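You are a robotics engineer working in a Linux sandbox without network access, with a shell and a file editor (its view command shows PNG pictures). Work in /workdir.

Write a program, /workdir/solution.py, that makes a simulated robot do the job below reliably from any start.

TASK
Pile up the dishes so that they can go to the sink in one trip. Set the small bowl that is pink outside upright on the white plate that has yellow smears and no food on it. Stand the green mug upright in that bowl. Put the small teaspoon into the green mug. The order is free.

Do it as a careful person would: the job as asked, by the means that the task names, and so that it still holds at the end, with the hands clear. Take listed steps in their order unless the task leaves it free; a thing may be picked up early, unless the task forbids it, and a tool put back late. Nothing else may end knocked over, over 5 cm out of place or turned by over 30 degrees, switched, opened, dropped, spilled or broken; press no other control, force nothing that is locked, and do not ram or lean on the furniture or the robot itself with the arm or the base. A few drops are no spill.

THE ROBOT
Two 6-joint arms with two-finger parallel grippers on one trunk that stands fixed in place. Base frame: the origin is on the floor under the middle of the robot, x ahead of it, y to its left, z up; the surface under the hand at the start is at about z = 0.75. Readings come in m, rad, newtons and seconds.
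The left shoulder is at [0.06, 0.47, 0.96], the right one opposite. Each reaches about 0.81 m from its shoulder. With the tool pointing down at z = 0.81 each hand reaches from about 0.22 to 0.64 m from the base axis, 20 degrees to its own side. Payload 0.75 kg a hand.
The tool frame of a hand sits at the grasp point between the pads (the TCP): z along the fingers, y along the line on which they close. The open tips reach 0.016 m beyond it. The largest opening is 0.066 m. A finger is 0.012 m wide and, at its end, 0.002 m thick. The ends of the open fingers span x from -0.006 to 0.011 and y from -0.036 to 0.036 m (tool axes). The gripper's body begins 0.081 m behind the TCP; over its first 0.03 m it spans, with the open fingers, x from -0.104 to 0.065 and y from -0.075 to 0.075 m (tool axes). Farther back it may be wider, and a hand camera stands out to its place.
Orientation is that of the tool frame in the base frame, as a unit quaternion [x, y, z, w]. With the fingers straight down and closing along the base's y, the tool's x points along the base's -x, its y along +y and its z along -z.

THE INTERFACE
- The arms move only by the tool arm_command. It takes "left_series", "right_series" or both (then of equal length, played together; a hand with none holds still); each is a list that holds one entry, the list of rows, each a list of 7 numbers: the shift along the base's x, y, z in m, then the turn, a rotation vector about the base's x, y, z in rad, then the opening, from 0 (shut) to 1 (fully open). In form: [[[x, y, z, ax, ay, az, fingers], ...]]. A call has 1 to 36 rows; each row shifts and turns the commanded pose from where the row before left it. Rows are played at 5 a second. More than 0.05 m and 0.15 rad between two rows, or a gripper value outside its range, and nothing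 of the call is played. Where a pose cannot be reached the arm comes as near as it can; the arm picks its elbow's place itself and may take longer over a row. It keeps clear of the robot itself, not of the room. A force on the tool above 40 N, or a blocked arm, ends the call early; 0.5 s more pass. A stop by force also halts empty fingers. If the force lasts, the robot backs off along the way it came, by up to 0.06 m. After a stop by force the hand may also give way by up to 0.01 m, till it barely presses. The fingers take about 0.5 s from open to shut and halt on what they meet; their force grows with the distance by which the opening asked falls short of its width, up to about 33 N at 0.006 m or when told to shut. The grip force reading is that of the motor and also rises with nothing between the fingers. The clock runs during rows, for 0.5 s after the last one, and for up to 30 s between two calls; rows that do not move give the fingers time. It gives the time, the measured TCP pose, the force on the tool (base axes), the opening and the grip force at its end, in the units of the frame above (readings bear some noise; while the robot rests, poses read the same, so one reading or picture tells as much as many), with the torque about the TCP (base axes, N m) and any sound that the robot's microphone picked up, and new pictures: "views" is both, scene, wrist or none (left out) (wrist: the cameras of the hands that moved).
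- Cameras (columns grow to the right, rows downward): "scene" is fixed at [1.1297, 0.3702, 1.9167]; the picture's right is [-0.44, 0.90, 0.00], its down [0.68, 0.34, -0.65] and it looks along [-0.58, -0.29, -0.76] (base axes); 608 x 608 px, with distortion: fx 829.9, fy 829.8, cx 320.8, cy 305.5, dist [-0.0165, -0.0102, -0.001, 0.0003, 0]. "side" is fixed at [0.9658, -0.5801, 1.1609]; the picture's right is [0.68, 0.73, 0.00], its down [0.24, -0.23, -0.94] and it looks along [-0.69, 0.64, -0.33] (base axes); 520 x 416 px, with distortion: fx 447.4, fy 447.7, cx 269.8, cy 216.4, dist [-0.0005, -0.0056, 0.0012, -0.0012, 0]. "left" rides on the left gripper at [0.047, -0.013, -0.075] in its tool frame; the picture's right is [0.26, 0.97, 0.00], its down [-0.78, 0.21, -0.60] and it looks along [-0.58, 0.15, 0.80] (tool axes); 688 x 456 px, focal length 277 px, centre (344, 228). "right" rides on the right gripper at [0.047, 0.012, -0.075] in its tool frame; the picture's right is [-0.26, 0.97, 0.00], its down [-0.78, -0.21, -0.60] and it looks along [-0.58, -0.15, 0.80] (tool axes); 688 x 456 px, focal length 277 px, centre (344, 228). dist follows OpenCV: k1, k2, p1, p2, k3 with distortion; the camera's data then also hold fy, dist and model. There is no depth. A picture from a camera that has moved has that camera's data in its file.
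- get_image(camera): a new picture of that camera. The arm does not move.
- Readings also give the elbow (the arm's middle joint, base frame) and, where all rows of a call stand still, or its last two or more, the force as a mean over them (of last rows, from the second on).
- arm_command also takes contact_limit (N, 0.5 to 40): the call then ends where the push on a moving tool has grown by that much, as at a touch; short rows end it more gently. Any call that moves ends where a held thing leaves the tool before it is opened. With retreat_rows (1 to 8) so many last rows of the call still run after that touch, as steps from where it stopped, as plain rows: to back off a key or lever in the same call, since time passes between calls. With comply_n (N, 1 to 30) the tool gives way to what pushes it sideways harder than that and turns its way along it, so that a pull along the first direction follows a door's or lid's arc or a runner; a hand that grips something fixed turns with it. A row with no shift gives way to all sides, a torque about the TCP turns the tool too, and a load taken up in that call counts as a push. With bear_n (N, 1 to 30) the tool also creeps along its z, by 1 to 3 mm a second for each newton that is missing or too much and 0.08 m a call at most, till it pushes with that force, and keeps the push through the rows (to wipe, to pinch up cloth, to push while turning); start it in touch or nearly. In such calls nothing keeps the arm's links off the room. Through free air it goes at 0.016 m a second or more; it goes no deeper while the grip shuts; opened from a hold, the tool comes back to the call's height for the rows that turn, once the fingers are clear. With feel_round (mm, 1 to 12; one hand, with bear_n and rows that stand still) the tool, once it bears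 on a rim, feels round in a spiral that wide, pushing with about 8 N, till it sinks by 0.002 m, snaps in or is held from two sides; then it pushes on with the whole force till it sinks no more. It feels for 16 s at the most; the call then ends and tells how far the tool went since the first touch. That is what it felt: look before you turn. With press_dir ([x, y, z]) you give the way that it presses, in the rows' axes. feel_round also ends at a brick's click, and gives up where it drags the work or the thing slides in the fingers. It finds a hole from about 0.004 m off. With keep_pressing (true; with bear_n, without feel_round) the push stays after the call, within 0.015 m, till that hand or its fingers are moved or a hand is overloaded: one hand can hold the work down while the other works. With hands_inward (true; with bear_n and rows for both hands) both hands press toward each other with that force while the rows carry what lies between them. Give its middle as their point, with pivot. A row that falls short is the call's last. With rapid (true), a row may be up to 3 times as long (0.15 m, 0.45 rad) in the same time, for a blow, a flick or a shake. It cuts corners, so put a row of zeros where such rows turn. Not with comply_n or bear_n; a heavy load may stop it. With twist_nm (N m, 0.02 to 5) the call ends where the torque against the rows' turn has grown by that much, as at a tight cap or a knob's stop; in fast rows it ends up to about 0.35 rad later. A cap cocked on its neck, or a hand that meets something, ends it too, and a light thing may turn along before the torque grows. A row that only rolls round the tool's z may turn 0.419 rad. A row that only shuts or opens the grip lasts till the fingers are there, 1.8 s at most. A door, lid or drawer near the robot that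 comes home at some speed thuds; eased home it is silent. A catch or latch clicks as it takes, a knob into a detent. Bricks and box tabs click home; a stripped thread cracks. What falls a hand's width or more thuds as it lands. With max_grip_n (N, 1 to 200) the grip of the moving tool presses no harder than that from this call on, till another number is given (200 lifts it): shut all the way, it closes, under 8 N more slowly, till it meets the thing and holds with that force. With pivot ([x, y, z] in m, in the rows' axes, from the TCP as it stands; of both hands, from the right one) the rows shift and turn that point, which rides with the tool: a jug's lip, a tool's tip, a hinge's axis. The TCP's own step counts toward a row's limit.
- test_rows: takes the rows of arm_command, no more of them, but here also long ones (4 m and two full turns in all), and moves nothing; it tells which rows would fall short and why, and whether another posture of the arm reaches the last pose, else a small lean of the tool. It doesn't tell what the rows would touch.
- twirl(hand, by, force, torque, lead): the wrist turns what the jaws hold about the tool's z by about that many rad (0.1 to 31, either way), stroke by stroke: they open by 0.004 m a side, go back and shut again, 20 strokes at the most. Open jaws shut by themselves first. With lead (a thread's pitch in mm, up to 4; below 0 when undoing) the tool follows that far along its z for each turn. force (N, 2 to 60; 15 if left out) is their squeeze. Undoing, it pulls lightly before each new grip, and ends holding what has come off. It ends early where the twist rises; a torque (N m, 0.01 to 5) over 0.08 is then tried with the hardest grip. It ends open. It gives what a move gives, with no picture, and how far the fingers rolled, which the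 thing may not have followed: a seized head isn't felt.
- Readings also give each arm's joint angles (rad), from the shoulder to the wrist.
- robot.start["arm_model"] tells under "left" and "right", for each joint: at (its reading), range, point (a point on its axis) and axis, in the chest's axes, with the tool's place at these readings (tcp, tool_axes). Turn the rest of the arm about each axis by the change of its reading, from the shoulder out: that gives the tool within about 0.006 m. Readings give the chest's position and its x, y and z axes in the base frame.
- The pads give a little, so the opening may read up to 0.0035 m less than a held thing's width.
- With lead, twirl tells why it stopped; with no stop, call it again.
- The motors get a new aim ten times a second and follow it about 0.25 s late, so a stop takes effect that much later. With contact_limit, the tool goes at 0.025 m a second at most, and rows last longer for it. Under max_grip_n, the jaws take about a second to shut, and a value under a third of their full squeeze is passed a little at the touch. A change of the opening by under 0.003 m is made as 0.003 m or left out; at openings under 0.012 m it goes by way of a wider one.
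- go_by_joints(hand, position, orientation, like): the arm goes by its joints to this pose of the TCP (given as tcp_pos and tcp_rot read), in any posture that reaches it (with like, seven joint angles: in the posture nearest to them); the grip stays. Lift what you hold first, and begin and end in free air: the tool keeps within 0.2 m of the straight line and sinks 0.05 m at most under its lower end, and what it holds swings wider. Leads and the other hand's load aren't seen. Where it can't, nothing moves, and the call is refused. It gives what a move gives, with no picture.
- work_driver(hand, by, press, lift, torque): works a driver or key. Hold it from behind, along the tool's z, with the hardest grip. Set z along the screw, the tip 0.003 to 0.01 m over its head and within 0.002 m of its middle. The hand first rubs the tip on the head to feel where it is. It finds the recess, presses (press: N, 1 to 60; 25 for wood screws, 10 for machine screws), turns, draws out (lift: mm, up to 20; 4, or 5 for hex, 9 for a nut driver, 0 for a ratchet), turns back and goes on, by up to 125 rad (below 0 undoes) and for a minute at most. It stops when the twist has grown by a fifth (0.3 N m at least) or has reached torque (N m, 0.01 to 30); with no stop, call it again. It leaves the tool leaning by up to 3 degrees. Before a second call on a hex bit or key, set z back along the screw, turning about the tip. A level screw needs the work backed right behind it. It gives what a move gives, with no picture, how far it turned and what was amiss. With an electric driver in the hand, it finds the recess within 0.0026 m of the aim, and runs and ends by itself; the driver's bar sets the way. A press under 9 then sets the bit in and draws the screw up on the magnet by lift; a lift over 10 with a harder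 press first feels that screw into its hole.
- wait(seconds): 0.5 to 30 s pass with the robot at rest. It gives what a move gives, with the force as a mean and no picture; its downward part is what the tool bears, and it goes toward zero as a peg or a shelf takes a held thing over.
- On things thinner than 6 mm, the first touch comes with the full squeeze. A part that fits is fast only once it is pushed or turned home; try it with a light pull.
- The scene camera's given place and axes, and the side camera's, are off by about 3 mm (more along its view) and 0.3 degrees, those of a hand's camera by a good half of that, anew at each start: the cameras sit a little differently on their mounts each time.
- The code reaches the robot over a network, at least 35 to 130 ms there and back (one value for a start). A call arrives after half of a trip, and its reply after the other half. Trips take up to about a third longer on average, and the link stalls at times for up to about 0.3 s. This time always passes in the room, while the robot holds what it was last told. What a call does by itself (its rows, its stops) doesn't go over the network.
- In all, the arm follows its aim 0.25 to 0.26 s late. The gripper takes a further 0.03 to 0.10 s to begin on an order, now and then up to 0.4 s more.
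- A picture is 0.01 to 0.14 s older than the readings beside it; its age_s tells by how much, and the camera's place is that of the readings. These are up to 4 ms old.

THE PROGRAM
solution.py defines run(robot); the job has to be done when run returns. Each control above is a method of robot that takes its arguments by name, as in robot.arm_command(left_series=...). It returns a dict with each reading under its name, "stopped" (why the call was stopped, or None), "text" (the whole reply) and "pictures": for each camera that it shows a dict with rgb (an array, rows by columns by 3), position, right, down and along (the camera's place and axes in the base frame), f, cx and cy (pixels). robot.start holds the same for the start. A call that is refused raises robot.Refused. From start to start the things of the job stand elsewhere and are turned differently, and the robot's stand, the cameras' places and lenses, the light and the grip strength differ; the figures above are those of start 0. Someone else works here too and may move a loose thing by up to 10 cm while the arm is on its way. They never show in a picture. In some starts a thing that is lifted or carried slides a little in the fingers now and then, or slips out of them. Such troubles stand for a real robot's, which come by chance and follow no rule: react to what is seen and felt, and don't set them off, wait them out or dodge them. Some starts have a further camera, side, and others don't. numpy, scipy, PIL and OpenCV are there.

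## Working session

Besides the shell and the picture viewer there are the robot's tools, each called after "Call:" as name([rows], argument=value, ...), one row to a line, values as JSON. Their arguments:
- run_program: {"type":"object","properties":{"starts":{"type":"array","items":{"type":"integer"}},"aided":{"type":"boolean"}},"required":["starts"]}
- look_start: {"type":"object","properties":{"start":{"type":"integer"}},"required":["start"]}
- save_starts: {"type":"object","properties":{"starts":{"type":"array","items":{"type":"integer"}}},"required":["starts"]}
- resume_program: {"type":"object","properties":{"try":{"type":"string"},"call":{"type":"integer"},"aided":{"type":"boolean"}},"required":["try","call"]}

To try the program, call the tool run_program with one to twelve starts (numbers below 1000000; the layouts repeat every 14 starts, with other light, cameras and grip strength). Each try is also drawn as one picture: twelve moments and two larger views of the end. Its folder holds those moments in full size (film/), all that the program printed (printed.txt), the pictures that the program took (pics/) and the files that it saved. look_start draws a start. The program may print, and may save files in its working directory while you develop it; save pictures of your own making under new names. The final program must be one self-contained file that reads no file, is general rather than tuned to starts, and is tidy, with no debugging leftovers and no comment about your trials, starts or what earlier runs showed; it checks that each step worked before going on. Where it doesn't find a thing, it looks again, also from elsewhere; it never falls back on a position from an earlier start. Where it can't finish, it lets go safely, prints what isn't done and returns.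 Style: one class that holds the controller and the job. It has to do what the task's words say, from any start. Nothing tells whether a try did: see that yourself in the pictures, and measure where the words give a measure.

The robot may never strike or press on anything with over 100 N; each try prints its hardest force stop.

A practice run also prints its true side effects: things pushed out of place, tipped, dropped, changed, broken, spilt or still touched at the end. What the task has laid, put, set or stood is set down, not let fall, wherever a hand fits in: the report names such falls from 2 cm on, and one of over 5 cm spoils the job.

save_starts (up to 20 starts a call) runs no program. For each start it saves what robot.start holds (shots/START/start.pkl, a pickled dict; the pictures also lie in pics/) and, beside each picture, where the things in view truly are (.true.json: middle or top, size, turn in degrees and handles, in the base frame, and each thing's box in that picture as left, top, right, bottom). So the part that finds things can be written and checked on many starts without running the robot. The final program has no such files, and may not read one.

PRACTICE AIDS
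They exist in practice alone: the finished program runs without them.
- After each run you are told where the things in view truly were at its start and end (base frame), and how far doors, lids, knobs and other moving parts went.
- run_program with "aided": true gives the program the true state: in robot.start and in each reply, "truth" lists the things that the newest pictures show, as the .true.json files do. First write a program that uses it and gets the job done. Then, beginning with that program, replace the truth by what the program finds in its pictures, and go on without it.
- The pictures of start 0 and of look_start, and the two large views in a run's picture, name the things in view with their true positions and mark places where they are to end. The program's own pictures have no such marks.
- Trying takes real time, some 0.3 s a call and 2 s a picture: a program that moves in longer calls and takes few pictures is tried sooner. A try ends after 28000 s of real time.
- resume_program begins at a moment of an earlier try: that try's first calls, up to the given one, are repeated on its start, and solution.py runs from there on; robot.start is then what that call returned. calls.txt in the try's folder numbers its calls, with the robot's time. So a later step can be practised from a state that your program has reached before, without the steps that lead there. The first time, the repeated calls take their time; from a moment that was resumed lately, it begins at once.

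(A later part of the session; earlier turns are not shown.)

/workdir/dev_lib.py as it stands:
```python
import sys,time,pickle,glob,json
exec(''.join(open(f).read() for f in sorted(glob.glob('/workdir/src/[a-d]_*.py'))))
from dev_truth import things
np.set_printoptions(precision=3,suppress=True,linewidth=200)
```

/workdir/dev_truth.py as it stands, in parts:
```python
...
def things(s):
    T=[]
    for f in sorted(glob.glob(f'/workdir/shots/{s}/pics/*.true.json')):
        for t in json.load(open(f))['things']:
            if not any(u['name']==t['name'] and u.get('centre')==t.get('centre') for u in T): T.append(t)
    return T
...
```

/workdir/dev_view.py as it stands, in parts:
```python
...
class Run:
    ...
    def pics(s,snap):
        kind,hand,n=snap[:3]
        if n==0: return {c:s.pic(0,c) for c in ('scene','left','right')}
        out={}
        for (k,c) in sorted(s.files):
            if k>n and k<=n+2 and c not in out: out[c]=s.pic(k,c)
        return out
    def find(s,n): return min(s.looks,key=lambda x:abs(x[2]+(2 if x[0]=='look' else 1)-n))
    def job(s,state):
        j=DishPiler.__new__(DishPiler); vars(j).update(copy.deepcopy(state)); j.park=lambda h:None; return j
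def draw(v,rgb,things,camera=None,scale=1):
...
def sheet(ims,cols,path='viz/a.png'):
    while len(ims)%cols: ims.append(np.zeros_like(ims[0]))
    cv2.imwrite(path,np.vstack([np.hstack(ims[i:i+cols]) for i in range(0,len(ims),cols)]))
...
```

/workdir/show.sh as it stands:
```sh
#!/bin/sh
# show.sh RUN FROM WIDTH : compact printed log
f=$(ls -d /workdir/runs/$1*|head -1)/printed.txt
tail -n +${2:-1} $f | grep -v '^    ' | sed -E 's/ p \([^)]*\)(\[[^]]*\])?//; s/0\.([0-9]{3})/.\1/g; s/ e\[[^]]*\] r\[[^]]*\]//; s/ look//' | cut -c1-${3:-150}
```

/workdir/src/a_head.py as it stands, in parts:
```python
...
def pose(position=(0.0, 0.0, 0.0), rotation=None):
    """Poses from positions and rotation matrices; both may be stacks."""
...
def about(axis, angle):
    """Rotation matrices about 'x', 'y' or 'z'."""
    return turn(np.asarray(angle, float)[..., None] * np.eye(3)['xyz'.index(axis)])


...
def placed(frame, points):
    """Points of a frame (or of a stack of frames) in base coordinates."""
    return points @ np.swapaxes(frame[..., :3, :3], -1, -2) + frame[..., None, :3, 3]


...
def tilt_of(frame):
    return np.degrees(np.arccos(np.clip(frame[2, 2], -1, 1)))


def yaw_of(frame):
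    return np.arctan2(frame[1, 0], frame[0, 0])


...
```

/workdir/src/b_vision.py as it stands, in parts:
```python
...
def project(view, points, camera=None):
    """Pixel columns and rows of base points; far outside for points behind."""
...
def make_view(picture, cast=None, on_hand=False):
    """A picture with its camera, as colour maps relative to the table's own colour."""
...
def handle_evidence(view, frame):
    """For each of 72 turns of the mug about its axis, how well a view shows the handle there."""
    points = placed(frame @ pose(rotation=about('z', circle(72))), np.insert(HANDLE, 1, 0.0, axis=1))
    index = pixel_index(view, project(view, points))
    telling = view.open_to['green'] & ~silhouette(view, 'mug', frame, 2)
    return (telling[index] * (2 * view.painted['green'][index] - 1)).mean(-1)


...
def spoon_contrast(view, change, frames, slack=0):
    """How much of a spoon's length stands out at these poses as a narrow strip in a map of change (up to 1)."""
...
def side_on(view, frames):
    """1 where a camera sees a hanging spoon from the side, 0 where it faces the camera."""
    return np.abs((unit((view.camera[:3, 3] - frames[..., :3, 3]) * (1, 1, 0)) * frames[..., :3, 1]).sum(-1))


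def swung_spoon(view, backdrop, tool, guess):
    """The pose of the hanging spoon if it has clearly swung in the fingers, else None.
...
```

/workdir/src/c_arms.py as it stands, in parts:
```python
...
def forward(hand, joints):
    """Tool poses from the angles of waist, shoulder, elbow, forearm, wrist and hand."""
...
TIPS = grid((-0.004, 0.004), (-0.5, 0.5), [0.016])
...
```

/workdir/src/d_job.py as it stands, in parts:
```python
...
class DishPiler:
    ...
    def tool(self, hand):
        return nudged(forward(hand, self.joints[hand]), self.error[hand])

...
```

```bash
cd /workdir && ./show.sh 014_start44 1 140 | head -48; echo; ./show.sh 014_start47 1 130 | tail -n +12 | grep -v land | head -90
```

```text
3 8s SURVEY m (.469 .043 .750 t0)[2 6 0 T0] b (.349 .043 .750 t0)[-1 6 -0 T0] s (.619 -.108 .750 t0)[2 3 0 T0]
UNDONE ['bowl', 'mug', 'spoon']
PLAN bowl right 0.03 direct elbow 1.15 tilt 20 20
6 16s r S:bmp W:bm g.0499 b (.350 .043 .750 t0)[0 6 0 T0]
9 18s r S:bmp W:bm g.0499 b (.349 .043 .750 t0)[-1 6 0 T0]
13 22s r S:bmp W:b g.0499 b (.349 .043 .750 t0)[-1 6 0 T0]
18 28s r S:bmp W:bm g.0102 b* (.354 .040 .774 t2)[-3 5 -2 T1]
23 37s r S:bmp W:bp g.0099 b* (.299 -.201 .799 t1)[-2 4 -2 T2]
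26 39s r S:bmp W:bp g.0099 b* (.299 -.196 .779 t1)[-1 4 -1 T2]
30 land [10.   5.7  2.  -0.6]
34 53s SURVEY m (.469 .043 .750 t0)[2 6 0 T0] b (.298 -.196 .755 t0)[0 5 0 T0] s (.618 -.109 .750 t0)[1 2 0 T0]
UNDONE ['mug', 'spoon']
PLAN mug right 1.75 direct elbow 1.08 tilt 30 30
37 59s r S:bmp W:m g.0419 m (.456 .103 .750 t0)[7 -25 0 T0]
PLAN mug right 2.81 direct elbow 0.99 tilt 40 40
41 69s r S:bmp W:m g.0419 m (.450 .134 .750 t0)[6 -31 1 T0]
PLAN mug right 3.13 direct elbow 0.96 tilt 40 40
44 71s r S:bmp W:m g.0419 m (.450 .135 .750 t0)[6 -31 0 T0]
47 73s r S:bmp W:m g.0419 m (.451 .137 .750 t0)[7 -29 1 T0]
54 80s r S:bmp W:m g.0419 m (.453 .140 .750 t0)[9 -26 -0 T0]
57 SLIDE mug [ 3. -3.  5.] g.0078 T9 z.805
60 88s r S:bmp W:m g.0074 m* (.447 .147 .774 t7)[6 -29 -4 T12]
61 STOPPED stopped in row 15 (right hand): the force on the tool passed its limit
66 102s r S:bmp W:mp g.0058 m* (.290 -.185 .840 t4)[18 -23 1 T8]
69 106s r S:bmp W:mp g.0058 m* (.289 -.185 .798 t3)[17 -25 1 T11]
74 land [10.1  6.4  4.7  3.8  2.5]
78 122s SURVEY m (.288 -.173 .777 t21)[15 -13 -2 T12] b (.298 -.192 .755 t0)[-1 3 0 T0] s (.619 -.109 .750 t0)[2 2 0 T0]
81 127s r S:bmp W:bmp g.0658 m (.294 -.173 .775 t18)[18 -13 -2 T12]
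83 127s r S:bmp W:bmp g.0658 m (.296 -.171 .776 t20)[19 -11 -2 T12]
UNDONE ['mug', 'spoon']
PLAN mug right 1.84 direct elbow 2.11 tilt 20 0
86 131s r S:bmp W:bmp g.0418 m (.287 -.180 .776 t16)[14 -16 -1 T12]
89 133s r S:bmp W:bmp g.0418 m (.287 -.179 .775 t16)[14 -14 -2 T12]
96 142s r S:bmp W:bmp g.0442 m (.295 -.205 .776 t4)[12 -8 2 T13]
99 SLIDE mug [ 3. -1.  5.] g.0390 T9 z.831
101 148s r S:bmp W:bmp g.0390 m* (.284 -.193 .792 t16)[14 -2 5 T9]
105 154s r S:bmp W:bmp g.0387 m* (.283 -.211 .842 t4)[15 4 7 T14]
109 156s r S:bmp W:bp g.0387 m* (.281 -.216 .839 t3)[16 6 3 T17]
112 159s r S:bmp W:bmp g.0387 m* (.282 -.216 .794 t2)[17 6 1 T19]
120 land [12.5 11.3  9.6  7.7  7.2  7.4]
123 STOPPED stopped in row 16 (right hand): the held thing left the tool; the comm
Trouble: the right arm was stopped: stopped in row 16 (right hand): the held thing left the tool; the commanded pose is now the measured one
124 177s SURVEY b (.288 -.235 .755 t0)[-1 4 0 T0] s (.619 -.108 .750 t0)[2 3 0 T0]
127 180s r S:bp W:bp g.0659 
130 187s r S:bp W:bp g.0659 
134 197s l S:bp W:bp g.0659 
137 200s l S:bp W: g.0659 
141 209s r S:bp W:bp g.0659 

UNDONE ['mug', 'spoon']
PLAN mug left 1.91 direct elbow 1.71 tilt 35 35
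38 60s l S:bmp W:m g.0416 m (.438 .078 .750 t0)[3 -6 0 T0]
41 62s l S:bmp W:m g.0416 m (.438 .078 .750 t0)[3 -6 0 T0]
45 67s l S:bmp W:m g.0416 m (.438 .079 .750 t0)[3 -5 0 T0]
50 72s l S:bmp W:m g.0075 m* (.439 .072 .775 t6)[9 -6 2 T1]
55 80s l S:bmp W:bm g.0075 m* (.366 -.103 .841 t6)[6 -6 4 T5]
60 85s l S:bmp W:m g.0075 m* (.372 -.110 .841 t1)[4 -5 2 T2]
65 90s l S:bmp W:bmp g.0075 m* (.373 -.111 .792 t1)[4 -4 0 T3]
76 108s SURVEY m (.368 -.115 .772 t5)[-1 -7 -2 T2] b (.381 -.120 .755 t0)[2 -7 -0 T0] s (.623 -.114 .750 t0)[4 -6 0 T0]
UNDONE ['spoon']
PLAN spoon right 1.47 direct elbow 0.98 tilt 21 54
79 115s r S:bmp W:bmp g.0660 s (.623 -.114 .750 t0)[4 -6 0 T0]
81 121s sight z.850 s (.610 -.113 .751 t1)[-9 -5 1 T0]
86 126s sight z.797 s (.612 -.112 .746 t1)[-7 -4 -4 T0]
95 135s sight z.769 s (.613 -.113 .749 t1)[-6 -5 -1 T0]
Trouble: the fingers missed the spoon
101 148s SURVEY m (.366 -.114 .773 t6)[-2 -7 -1 T2] b (.380 -.120 .755 t0)[1 -7 -0 T0] s (.624 -.110 .750 t0)[5 -5 0 T13]
UNDONE ['spoon']
PLAN spoon right 1.49 direct elbow 1.04 tilt 27 45
104 154s r S:bmp W:bmp g.0655 s (.624 -.110 .750 t0)[5 -5 0 T13]
106 160s sight z.846 s (.613 -.112 .742 t3)[-6 -6 -8 T13]
108 162s sight z.790 s (.614 -.111 .737 t2)[-5 -6 -13 T13]
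117 171s sight z.766 s (.608 -.110 .750 t3)[-11 -5 -0 T13]
121 175s r S:bp W: g.0010 s* (.607 -.116 .771 t1)[-13 -9 -4 T90]
124 177s r S:bp W: g.0010 s* (.609 -.108 .776 t3)[-12 -10 -6 T92]
127 179s r S:bp W: g.0010 s* (.606 -.110 .770 t3)[-12 -9 -6 T92]
136 195s SURVEY m (.370 -.113 .774 t4)[-2 -8 -0 T2] b (.381 -.120 .755 t0)[2 -7 -0 T0] s (.620 -.100 .750 t0)[2 -6 0 T18]
UNDONE ['spoon']
PLAN spoon right 1.77 direct elbow 0.92 tilt 21 54
139 203s r S:bmp W:bmp g.0660 s (.620 -.100 .750 t0)[2 -6 0 T18]
141 211s sight z.848 s (.614 -.102 .746 t0)[-4 -8 -4 T18]
143 213s sight z.791 s (.614 -.101 .744 t5)[-3 -8 -6 T18]
152 222s sight z.770 s (.616 -.101 .748 t4)[-2 -8 -2 T18]
Trouble: the fingers missed the spoon
158 236s SURVEY m (.368 -.114 .773 t4)[-2 -8 -1 T2] b (.381 -.120 .755 t0)[2 -7 -0 T0] s (.620 -.098 .750 t0)[3 -6 0 T18]
UNDONE ['spoon']
PLAN spoon right 1.73 direct elbow 0.92 tilt 21 54
161 243s r S:bmp W:bmp g.0660 s (.620 -.098 .750 t0)[3 -6 0 T18]
163 251s sight z.850 s (.613 -.100 .747 t2)[-4 -8 -3 T18]
165 253s sight z.791 s (.615 -.098 .742 t2)[-3 -6 -8 T18]
173 261s sight z.770 s (.614 -.099 .747 t4)[-3 -8 -3 T18]
Trouble: the fingers missed the spoon
179 275s SURVEY m (.369 -.114 .773 t4)[-2 -8 -1 T2] b (.381 -.119 .755 t0)[2 -6 -0 T0] s (.620 -.098 .750 t0)[3 -6 0 T18]
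UNDONE ['spoon']
PLAN spoon right 1.74 direct elbow 0.92 tilt 21 54
182 282s r S:bmp W:bmp g.0660 s (.620 -.098 .750 t0)[3 -6 0 T18]
184 290s sight z.849 s (.612 -.100 .747 t1)[-5 -8 -3 T18]
186 292s sight z.793 s (.615 -.098 .741 t3)[-2 -6 -9 T18]
195 301s sight z.770 s (.615 -.098 .748 t8)[-2 -7 -2 T18]
Trouble: the fingers missed the spoon
201 315s SURVEY m (.371 -.112 .773 t3)[-1 -8 -1 T2] b (.381 -.120 .755 t0)[2 -7 -0 T0] s (.621 -.092 .750 t0)[4 -5 0 T5]
UNDONE ['spoon']
PLAN spoon right 2.01 direct elbow 0.89 tilt 21 54
204 323s r S:bmp W:bmp g.0660 s (.621 -.092 .750 t0)[4 -5 0 T5]
206 331s sight z.851 s (.612 -.094 .748 t0)[-5 -7 -2 T5]
208 333s sight z.794 s (.614 -.092 .742 t3)[-3 -5 -8 T5]
218 343s sight z.770 s (.613 -.094 .748 t3)[-4 -8 -2 T5]
220 STOPPED stopped in row 3 (right hand): the held thing left the tool; the comma
Trouble: the right arm was stopped: stopped in row 3 (right hand): the held thing left the tool; the commanded pose is now the mea
225 358s SURVEY m (.369 -.114 .773 t4)[-2 -8 -1 T2] b (.381 -.120 .755 t0)[2 -7 -0 T0] s (.621 -.088 .750 t0)[4 -7 0 T18]
UNDONE ['spoon']
PLAN spoon right 2.23 direct elbow 0.87 tilt 21 54
228 366s r S:bmp W:bmp g.0660 s (.621 -.088 .750 t0)[4 -7 0 T18]
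230 374s sight z.846 s (.613 -.089 .746 t1)[-4 -8 -4 T18]
232 376s sight z.792 s (.614 -.088 .742 t2)[-3 -7 -8 T18]
241 384s sight z.769 s (.611 -.087 .749 t7)[-5 -7 -1 T18]
245 388s r S:bp W: g.0073 s* (.610 -.093 .764 t3)[-6 -6 3 T15]
246 SLIDE spoon [ 8. -8.  5.] g.0073 T80 z.999
250 399s r S:bmp W:bp g.0073 s* (.365 -.086 .998 t72)[3 -11 5 T82]
254 403s r S:bmp W:bmp g.0073 s* (.371 -.091 .955 t72)[3 -11 4 T82]
Trouble: the spoon cannot be carried to its place
258 407s r S:bmp W:b g.0073 s* (.359 -.111 .986 t43)[-8 -29 15 T81]
py", line 1341, in carry
RuntimeError: the spoon cannot be carried to its place

During handling of the above exception, another exception occurred:

Traceback (most recent call last):
  File "solution.py", line 1603, in run
  File "solution.py", line 1480, in run
  File "solution.py", line 1401, in back_off
KeyError: 'right_tcp_pos'

END calls 300 clock 450.3 cpu 25
```

```bash
cd /workdir && python dev_view.py 014_start44 34 37 41 54 60 69 81 96 && cp viz/a.png viz/b.png && python dev_view.py 014_start47 86 95 108 117 152 241 254 258
```

```text
(no output)
```

View /workdir/viz/b.png

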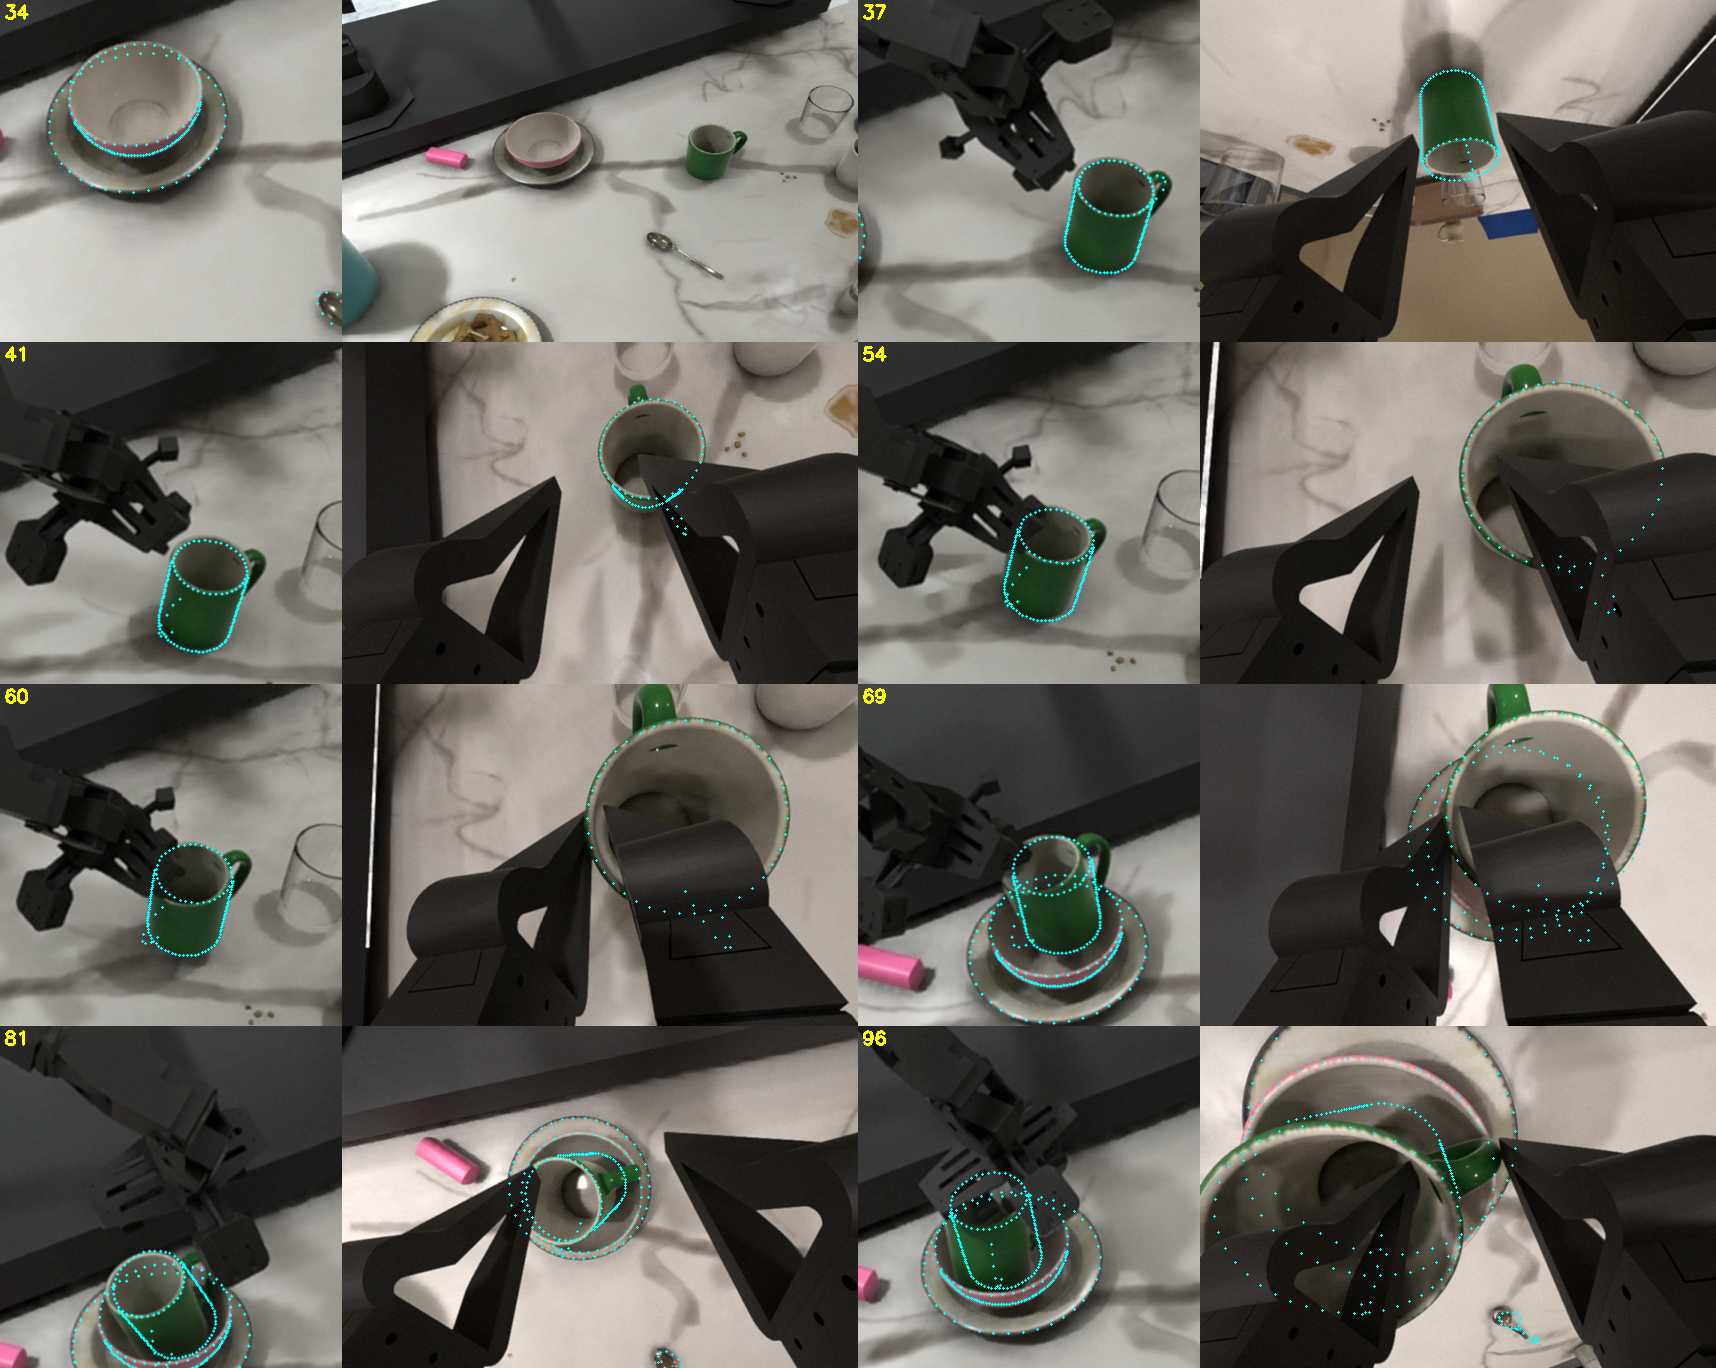

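View /workdir/viz/a.png

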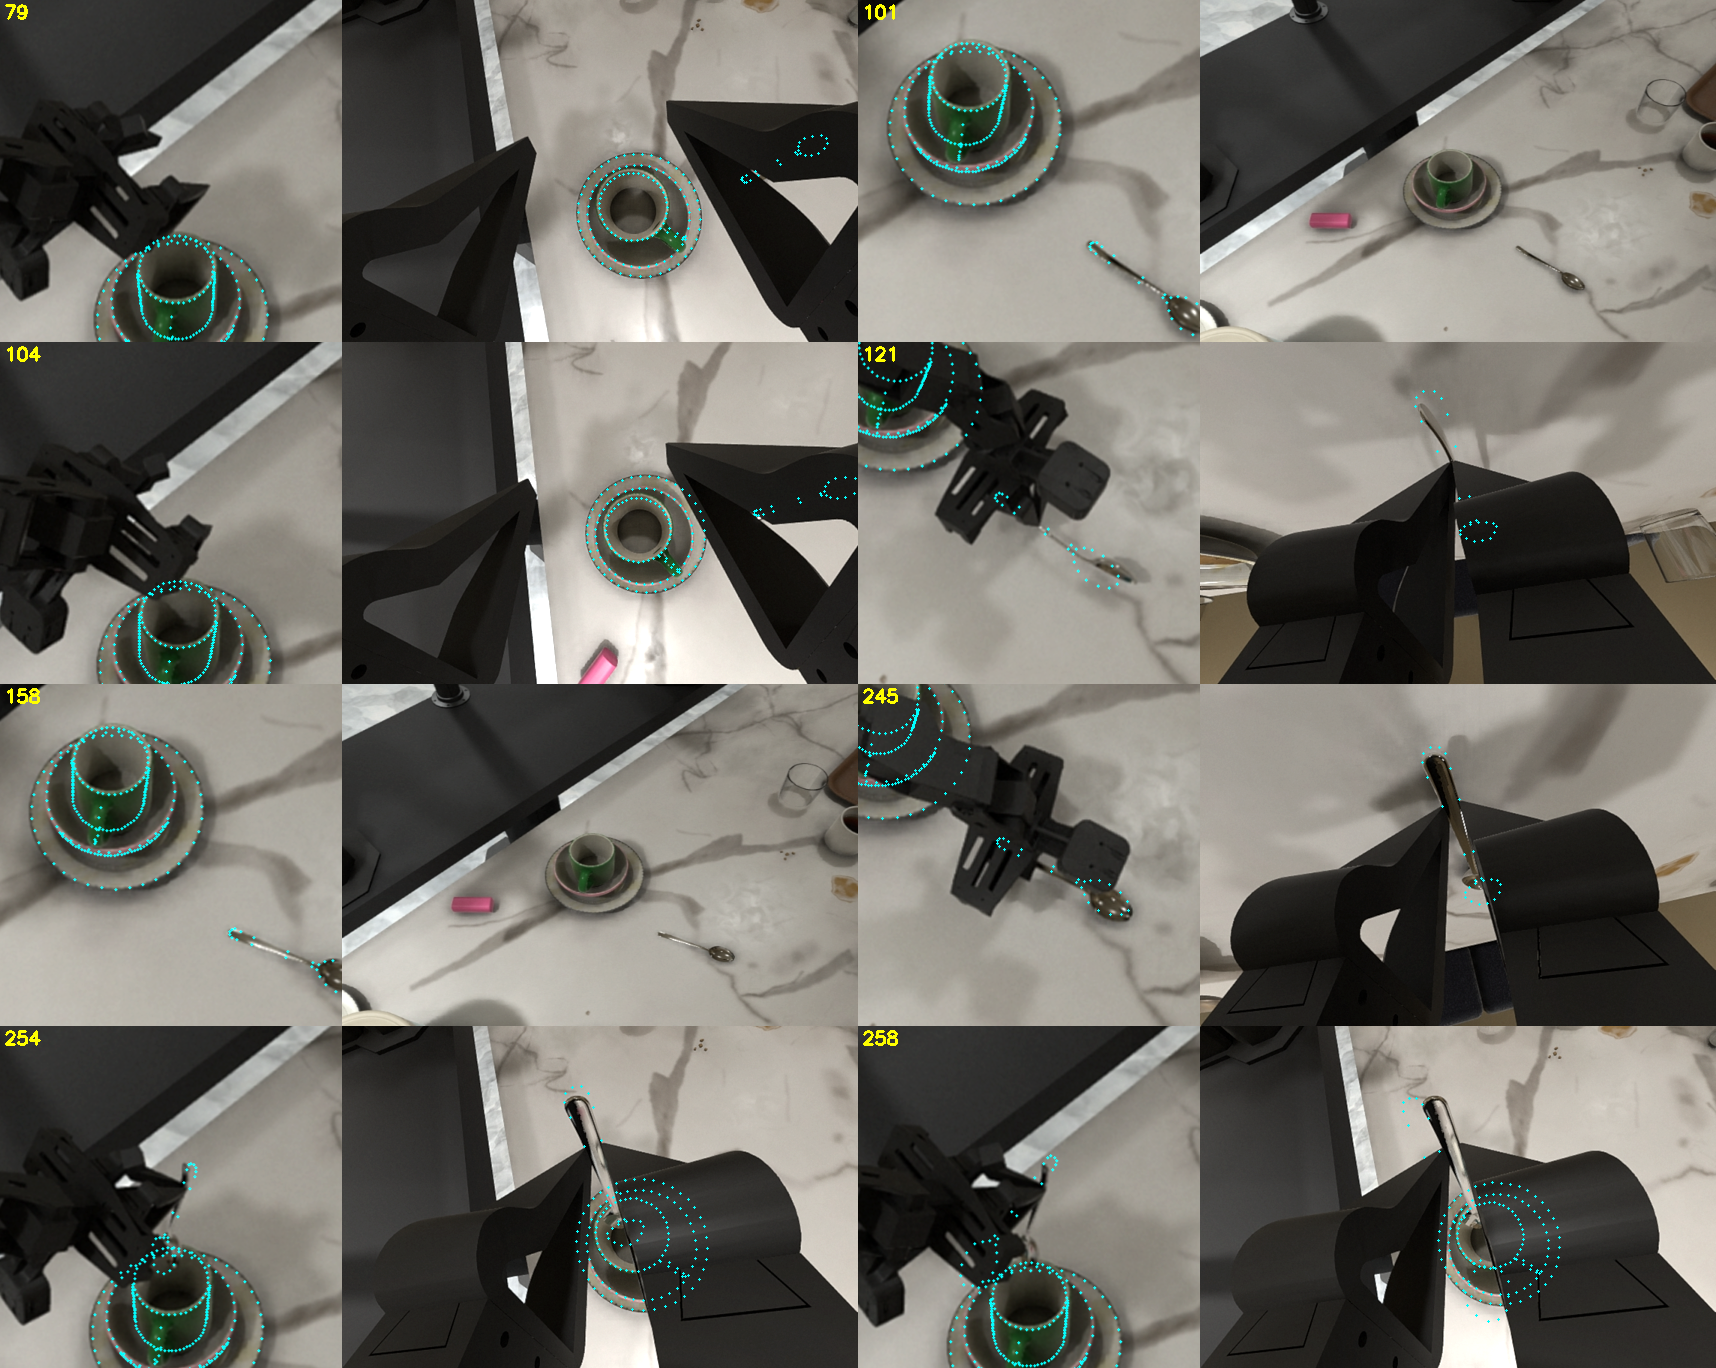

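```bash
cd /workdir && cat > dev_k1.py <<'E'
from dev_view import *
R=Run('014_start44')
for n in (34,37,41,44,47,54):
    sn=R.find(n); kind,hand,k,before,after,T=sn; j=R.job(after); P=R.pics(sn)
    m=j.things['mug']; m=pose(m[:3,3],about('z',np.radians(T['mug']['yaw'])))
    print(n,T['mug']['centre'],T['mug']['yaw'],'est yaw',np.degrees(yaw_of(j.things['mug'])).round())
    v=make_view(P['scene']); print('  scene',np.round(handle_evidence(v,m)[np.arange(-6,7)]*10).astype(int), np.round(handle_evidence(v,m).max()*10))
    if hand:
        w=make_view(P[hand],on_hand=True); w.camera=j.tool(hand)@np.linalg.inv(forward(hand,j.joints[hand]))@w.camera
        print('  wrist',np.round(handle_evidence(w,m)[np.arange(-6,7)]*10).astype(int), np.round(handle_evidence(w,m).max()*10))
E
python dev_k1.py
```

```text
34 [0.467, 0.056, 0.797] 86.0 est yaw 90.0
  scene [-8 -8 -5 -5 -2 -2  6  5  2 -1 -4 -4 -4] 6.0
37 [0.449, 0.147, 0.797] 88.0 est yaw 90.0
  scene [-8 -8 -5 -5 -6 -1  5  5  1 -1 -2 -1 -2] 5.0
  wrist [0 0 0 0 0 0 0 0 0 0 0 0 0] 0.0
41 [0.449, 0.147, 0.797] 88.0 est yaw -75.0
  scene [-6 -8 -5 -5 -4  4  5  4  1 -1 -1 -1 -1] 5.0
  wrist [-5 -5 -5 -5 -5 -2  0  0 -5 -5 -5 -5 -6] 0.0
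44 [0.449, 0.147, 0.797] 88.0 est yaw -75.0
  scene [-8 -8 -5 -5 -4  1  5  4  1 -1 -1 -1 -1] 5.0
  wrist [-5 -5 -5 -6 -5 -2  1 -1 -4 -8 -8 -8 -8] 1.0
47 [0.449, 0.147, 0.797] 88.0 est yaw -75.0
  scene [-9 -8 -8 -5 -4 -1  5  4  4 -1 -2 -1 -1] 5.0
  wrist [-5 -6 -6 -6 -6  0  0  0 -5 -8 -8 -8 -8] 0.0
54 [0.449, 0.147, 0.798] 88.0 est yaw -75.0
  scene [-9 -8 -8 -8 -4 -4  5  4  4 -2 -2 -1 -1] 5.0
  wrist [-4 -4 -4 -5 -2 -2 -2 -5 -5 -6 -6 -8 -8] 0.0
```

```bash
cd /workdir && cat > dev_k2.py <<'E'
from dev_view import *
rows=[]
for d in sorted(glob.glob('runs/*/log.pkl')):
    tag=d.split('/')[1]
    if int(tag[:3])<int(sys.argv[1]): continue
    R=Run(tag); L={e[0]:e for e in R.log}
    for sn in R.snaps:
        if sn[0]!='sight': continue
        _,hand,n,before,after,T=sn
        e=L.get(n+2)
        if not e or e[1]!='arm_command' or e[2][hand+'_series'][0][-1][6]>0.01: continue
        j=R.job(after); t=j.tool(hand)
        g=e[3][hand+'_finger_gap']; g2=L[n+3][3].get(hand+'_finger_gap',0)
        sp=j.things['spoon']; loc=(np.linalg.inv(sp)@t@np.array([0,0,.016,1]))[:3]*1000
        prev=[s for s in R.snaps if s[0]=='sight' and s[2]<n][-1]; jp=R.job(prev[4])
        # tip height by vision before landing
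        tv=placed(jp.tool(hand)@np.linalg.inv(forward(hand,jp.joints[hand]))@forward(hand,j.joints[hand]),TIPS*(1,0,1))[:,2].min()-jp.things['spoon'][2,3]
        dz=(e[3][hand+'_tcp_pos'][2]-L[n][3][hand+'_tcp_pos'][2])*1000
        rows.append((tag,n,hand[0],g*1000,g2*1000,np.degrees(np.arcsin(t[2,1])),np.degrees(np.arcsin(t[2,0])),*loc,tv*1000,dz,j.joints[hand][2],T['spoon']['tilt']))
rows.sort(key=lambda r:abs(r[5]))
for r in rows: print('%s %3d %s gap %4.1f %4.1f roll %3.0f pitch %3.0f tip %4.0f %3.0f %4.1f vis %4.1f dz %4.1f elbow %.2f T%d'%r)
E
python dev_k2.py 11
```

```text
014_start47 116 r gap  1.3  1.0 roll  -0 pitch -29 tip  -25  -4  3.1 vis  9.8 dz  4.2 elbow 1.13 T13
014_start42 117 r gap  6.8  6.8 roll   0 pitch   5 tip  -34   3  0.7 vis -0.4 dz -0.2 elbow 1.00 T13
014_start46 126 r gap  6.7  6.7 roll  -0 pitch -21 tip  -31  -4  4.2 vis  9.5 dz  0.2 elbow 1.42 T5
013_start30 157 r gap  6.8  6.8 roll  -1 pitch -10 tip  -35  -4  3.8 vis  3.4 dz  0.1 elbow 0.97 T13
013_start31 340 r gap  6.7  6.7 roll  -1 pitch   1 tip  -33   0  1.3 vis  1.4 dz -0.5 elbow 1.15 T0
014_start53  82 r gap  7.4  7.4 roll   1 pitch -11 tip  -34  -2  1.4 vis  4.1 dz -0.2 elbow 1.30 T0
014_start51  88 r gap  6.6  6.6 roll  -1 pitch -10 tip  -34   2  2.1 vis -5.6 dz -0.9 elbow 1.36 T0
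014_start46  91 r gap  5.2  5.2 roll   1 pitch -20 tip   -9   2  2.5 vis  2.4 dz  0.2 elbow 0.98 T0
013_start41 147 r gap  6.9  6.9 roll   2 pitch -11 tip  -34  -1  7.8 vis  9.7 dz -0.5 elbow 1.01 T18
013_start41  88 r gap  6.5  6.5 roll   2 pitch -28 tip  -38  -2  4.4 vis -0.5 dz -0.1 elbow 0.95 T0
014_start45 136 l gap  7.3  7.3 roll  -2 pitch -12 tip  -32   2  5.5 vis  2.4 dz  0.2 elbow 1.18 T0
014_start43 129 r gap  7.0  7.0 roll   2 pitch -27 tip  -33   0  4.6 vis  0.9 dz -0.2 elbow 1.32 T18
014_start43  92 r gap  7.0  1.4 roll   2 pitch -27 tip  -34   1  1.4 vis -3.5 dz  0.4 elbow 1.21 T0
013_start28 256 r gap  6.5  6.5 roll  -2 pitch   8 tip  -34   3 -0.1 vis -3.0 dz -0.1 elbow 1.03 T13
014_start48 122 r gap  6.9  6.9 roll   2 pitch  -8 tip  -36   0  4.0 vis  0.8 dz -0.2 elbow 1.62 T18
014_start50 135 r gap  7.7  7.3 roll   3 pitch  -9 tip  -35   0  1.2 vis  3.7 dz -0.1 elbow 1.15 T5
014_start52 109 r gap  7.0  7.0 roll  -3 pitch  -7 tip  -34  -2  4.8 vis  6.2 dz -1.5 elbow 1.04 T13
013_start39 121 r gap  7.4  7.4 roll   3 pitch -10 tip  -36  -1  1.7 vis  0.3 dz -0.2 elbow 1.28 T0
013_start38  89 r gap  7.2  7.2 roll   3 pitch -18 tip  -34  -2  4.3 vis  7.3 dz  0.2 elbow 0.78 T0
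014_start45  94 r gap  5.1  5.1 roll   3 pitch -26 tip   -2   2  7.1 vis  4.2 dz  0.3 elbow 1.15 T0
013_start31 303 r gap  5.1  5.1 roll  -3 pitch -29 tip   -6  -3  4.0 vis  1.0 dz -0.6 elbow 1.11 T0
014_start43 173 r gap  7.0  7.0 roll   4 pitch -27 tip  -37  -0  6.4 vis  1.9 dz  0.1 elbow 1.43 T18
013_start41 113 r gap  6.5  6.5 roll   5 pitch -28 tip  -38  -1  4.3 vis  4.5 dz -0.1 elbow 1.00 T5
013_start33 309 r gap  6.6  6.6 roll   6 pitch -11 tip  -30  -1  5.4 vis  5.5 dz -1.3 elbow 1.01 T13
014_start50  96 r gap  6.3  6.6 roll  -8 pitch -19 tip  -37   0  3.7 vis  4.1 dz -1.2 elbow 1.13 T0
014_start49 138 r gap  7.0  7.0 roll   8 pitch -13 tip  -33  -0  3.9 vis  4.6 dz -2.1 elbow 0.91 T0
014_start47 240 r gap  7.3  7.3 roll   8 pitch -19 tip  -30  -3  5.1 vis  6.3 dz -1.0 elbow 0.93 T18
013_start32 123 r gap  7.0  7.0 roll  -9 pitch   1 tip  -33   0  2.5 vis  2.4 dz -1.4 elbow 1.09 T0
013_start32  86 r gap  6.2  6.2 roll   9 pitch -19 tip  -39   1  3.5 vis  2.8 dz -1.2 elbow 0.90 T0
013_start33 281 r gap  6.9  6.9 roll   9 pitch -19 tip  -31  -4  7.4 vis  7.6 dz -1.7 elbow 0.99 T13
013_start40  98 r gap  6.7  6.7 roll   9 pitch -38 tip  -24  -0  7.5 vis  9.3 dz -1.4 elbow 0.89 T0
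014_start49 101 r gap  1.9  1.8 roll   9 pitch -10 tip  -31  -2  9.9 vis  7.1 dz  2.4 elbow 1.04 T13
014_start49  80 r gap  0.0  0.0 roll   9 pitch -12 tip  -33  -2  4.4 vis  5.4 dz -0.2 elbow 1.08 T0
014_start42  77 r gap  4.7  4.7 roll  -9 pitch -18 tip   44  -3  6.4 vis  6.5 dz  0.7 elbow 0.89 T0
013_start28  77 r gap  4.4  4.2 roll -10 pitch -27 tip   43  -2  7.9 vis  7.6 dz  0.5 elbow 1.13 T0
014_start47  94 r gap  0.0  0.0 roll  10 pitch -18 tip  -37  -0  5.8 vis  2.0 dz -0.8 elbow 1.07 T0
014_start48  82 r gap  5.0  5.0 roll -10 pitch -24 tip   -6  -1  6.3 vis  4.7 dz  0.0 elbow 0.95 T0
013_start35 102 r gap  7.3  7.3 roll  11 pitch -21 tip  -27  -1  3.0 vis  9.2 dz -1.0 elbow 1.09 T18
014_start47 172 r gap  0.0  0.0 roll  12 pitch -20 tip  -33   3  7.5 vis  8.4 dz  0.3 elbow 1.03 T18
014_start47 217 r gap  2.3  0.0 roll  12 pitch -21 tip  -31   2  6.6 vis  8.0 dz  0.2 elbow 1.03 T5
014_start52  86 r gap  0.0  0.0 roll -13 pitch  -9 tip  -34   1  6.8 vis 10.8 dz -0.4 elbow 1.26 T0
013_start30  82 r gap  4.7  4.7 roll  13 pitch -26 tip   -1   5  7.3 vis  2.4 dz  0.0 elbow 0.93 T0
014_start47 194 r gap  0.0  0.0 roll  13 pitch -20 tip  -30  -3  8.1 vis  9.0 dz -2.2 elbow 1.02 T18
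013_start35  80 r gap  0.0  0.0 roll  13 pitch -21 tip  -29  -1  5.5 vis  8.7 dz -0.7 elbow 1.17 T0
013_start33 258 r gap  0.0  0.0 roll  14 pitch -18 tip  -31  -3  4.7 vis  5.5 dz -0.1 elbow 1.07 T0
014_start47 151 r gap  0.0  0.0 roll  15 pitch -16 tip  -31  -7  7.6 vis  7.3 dz -3.6 elbow 0.92 T18
```

```bash
cd /workdir && cat dev_h5.py | head -50; grep -h "s\*" runs/014_start*/printed.txt | grep -E "t([3-9][0-9]|1[0-9][0-9])\)" | sed -E 's/.*s\* \([^t]*t([0-9]+)\)\[(.*) T([0-9]+)\].*/\1\/\3/' | tr '\n' ' '
```

```text
from dev_h1 import *
# start the fit from wrongly pivoted guesses; how far is the tip from the unperturbed fit?
out=[]
for h in H:
    g=h['tool']@h['inh']
    if h['gap']<0.0007 or g[2,0]>-0.5 or g[2,3]<0.9 or h['tag'].endswith('35'): continue
    v=make_view(h['P']['scene'],h['casts']['scene']); b=make_view(h['bg'],h['casts']['scene'])
    f=spoon_in_hand(v,b,h['tool'],g,h['gap']<0.0035); tip=lambda f:placed(f,SPOON[-1:])[0]
    p=placed(h['tool'],0.012*UP[None])[0]; y=h['tool'][:3,1]*np.sign(h['tool'][:3,1]@g[:3,1]); r=[]
    for a in (0.2,-0.2,-0.4,-0.6):
        g2=pose(p,turn(a*y))@pose(-p)@g
        r.append(np.linalg.norm((tip(spoon_in_hand(v,b,h['tool'],g2,h['gap']<0.0035))-tip(f))[:2])*1000)
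    out.append(r)
    print('%.2f'%abs(unit((v.camera[:3,3]-p)*(1,1,0))@y),h['tag'][9:],'%.1f'%(unit((v.camera[:3,3]-p)*(1,1,0))@h['tool'][:3,2]),np.round(r).astype(int))
print(np.median(out,0),(np.array(out)>20).mean(0))
72/74 71/74 72/74 72/100 72/100 72/75 72/76 72/76 72/75 72/75 72/75 72/74 72/74 72/75 72/82 72/82 43/81 72/75 72/75 72/74 71/72 71/72 72/73 72/71 72/72 72/72 72/71 73/74 72/75 72/74 72/75 72/75 72/76 72/72 72/72 72/72 
```

```bash
cd /workdir && ./show.sh 014_start53 1 120 | tail -n 26 | head -16; ./show.sh 014_start43 1 120 | grep -E "Trouble|SLIDE|STOP|PLAN"; ./show.sh 014_start45 1 120 | grep -E "Trouble|SLIDE|STOP|PLAN"
```

```text
71 102s r S:bmp W:bmp g.0660 s (.542 -.116 .750 t0)[13 9 0 T0]
73 108s sight z.853 s (.536 -.123 .756 t3)[7 2 6 T0]
75 110s sight z.801 s (.533 -.121 .757 t2)[4 4 7 T0]
82 land [17.2 13.5  9.5  5.   4.2  4.1  4.1]
83 117s sight z.767 s (.532 -.122 .750 t1)[3 4 -0 T0]
87 121s r S:bmp W: g.0074 s* (.530 -.125 .766 t1)[3 2 -2 T1]
91 130s r S:bmp W:bmp g.0074 s* (.298 -.095 .999 t72)[0 2 2 T72]
95 134s r S:bmp W:bmp g.0074 s* (.296 -.094 .956 t72)[0 2 1 T72]
98 138s r S:bmp W: g.0074 s* (.294 -.090 .872 t72)[1 0 3 T72]
102 land [ 9.1  5.3  1.6 -1.3]
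106 151s SURVEY m (.313 -.108 .774 t4)[5 -6 2 T4] b (.308 -.102 .755 t0)[7 -1 0 T0]
109 156s r S:bmp W:bmp g.0660 
UNDONE ['spoon']
112 159s r S:bmp W:bmp g.0660 
115 165s r S:bmp W:bmp g.0660 
119 175s l S:bmp W:bmp g.0660 
PLAN bowl right 0.09 direct elbow 1.15 tilt 20 20
19 SLIDE bowl [-7. -7. -3.] g.0095 T2 z.851
21 SLIDE bowl [3. 2. 9.] g.0030 T2 z.830
PLAN mug right 2.80 direct elbow 1.02 tilt 40 40
PLAN spoon right 0.54 direct elbow 1.19 tilt 27 45
PLAN spoon right 0.52 direct elbow 1.28 tilt 27 45
135 SLIDE spoon [12. -5.  3.] g.0016 T100 z1.001
Trouble: the spoon has rolled in the fingers
143 SLIDE spoon [-12.   6.  -3.] g.0016 T93 z.787
PLAN spoon right 0.52 direct elbow 1.35 tilt 27 45
179 SLIDE spoon [ 8. -6. -5.] g.0070 T74 z1.005
PLAN bowl right 0.14 direct elbow 1.04 tilt 20 20
PLAN mug left 3.82 direct elbow 1.27 tilt 40 40
PLAN mug left 3.46 direct elbow 1.18 tilt 40 40
PLAN mug left 3.03 direct elbow 1.11 tilt 35 35
60 STOPPED stopped in row 4 (left hand): the force on the tool passed its limit a
61 STOPPED stopped in row 4 (left hand): the force on the tool passed its limit a
62 STOPPED stopped in row 2 (left hand): the force on the tool passed its limit a
63 STOPPED stopped in row 2 (left hand): the force on the tool passed its limit a
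PLAN spoon right 5.65 relay elbow 1.03 tilt 27 27
PLAN spoon left 0.58 direct elbow 1.30 tilt 9 63
```

```bash
cd /workdir && cat > dev_k3.py <<'E'
from dev_view import *
R=Run('014_start47'); ims=[]
bg=R.pics(R.find(225))['scene']
for n in (250,254):
    sn=R.find(n); kind,hand,k,before,after,T=sn; j=R.job(after); P=R.pics(sn)
    v=make_view(P['scene'],j.casts['scene']); b=make_view(bg,j.casts['scene']); tool=j.tool(hand); g=tool@j.held.pose
    s=swung_spoon(v,b,tool,g); ch=np.abs(v.maps['dark']-b.maps['dark'])
    print(n,s is not None and tilt_of(s),spoon_contrast(v,ch,g),side_on(v,tool))
    c=project(v,g[None,:3,3])[0]*3
    for rgb,f in ((P['scene']['rgb'],g),(np.repeat(np.clip(ch*600,0,255).astype(np.uint8)[...,None],3,2),g if s is None else s)):
        ims.append(cv2.getRectSubPix(draw(v,rgb,{'spoon':f},scale=3),(400,500),(float(c[0]),float(c[1]))))
sheet(ims,4); A=cv2.imread('viz/a.png')
R=Run('014_start53'); ims=[]
for n in (109,144):
    sn=R.find(n); kind,hand,k,before,after,T=sn; j=R.job(after); P=R.pics(sn)
    w=make_view(P[hand],on_hand=True); w.camera=j.tool(hand)@np.linalg.inv(forward(hand,j.joints[hand]))@w.camera
    c=project(w,placed(j.things['mug'],np.array([[0,0,.09]])))[0]*2
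    ims.append(cv2.getRectSubPix(draw(w,P[hand]['rgb'],{'mug':j.things['mug']},scale=2),(800,400),(float(c[0]),float(c[1]))))
cv2.imwrite('viz/a.png',np.vstack([A,np.hstack(ims)]))
E
python dev_k3.py
```

```text
250 False 0.1283560509107408 0.8580772880296093
254 43.21698697032806 0.08227725350294411 0.8636191768374484
```

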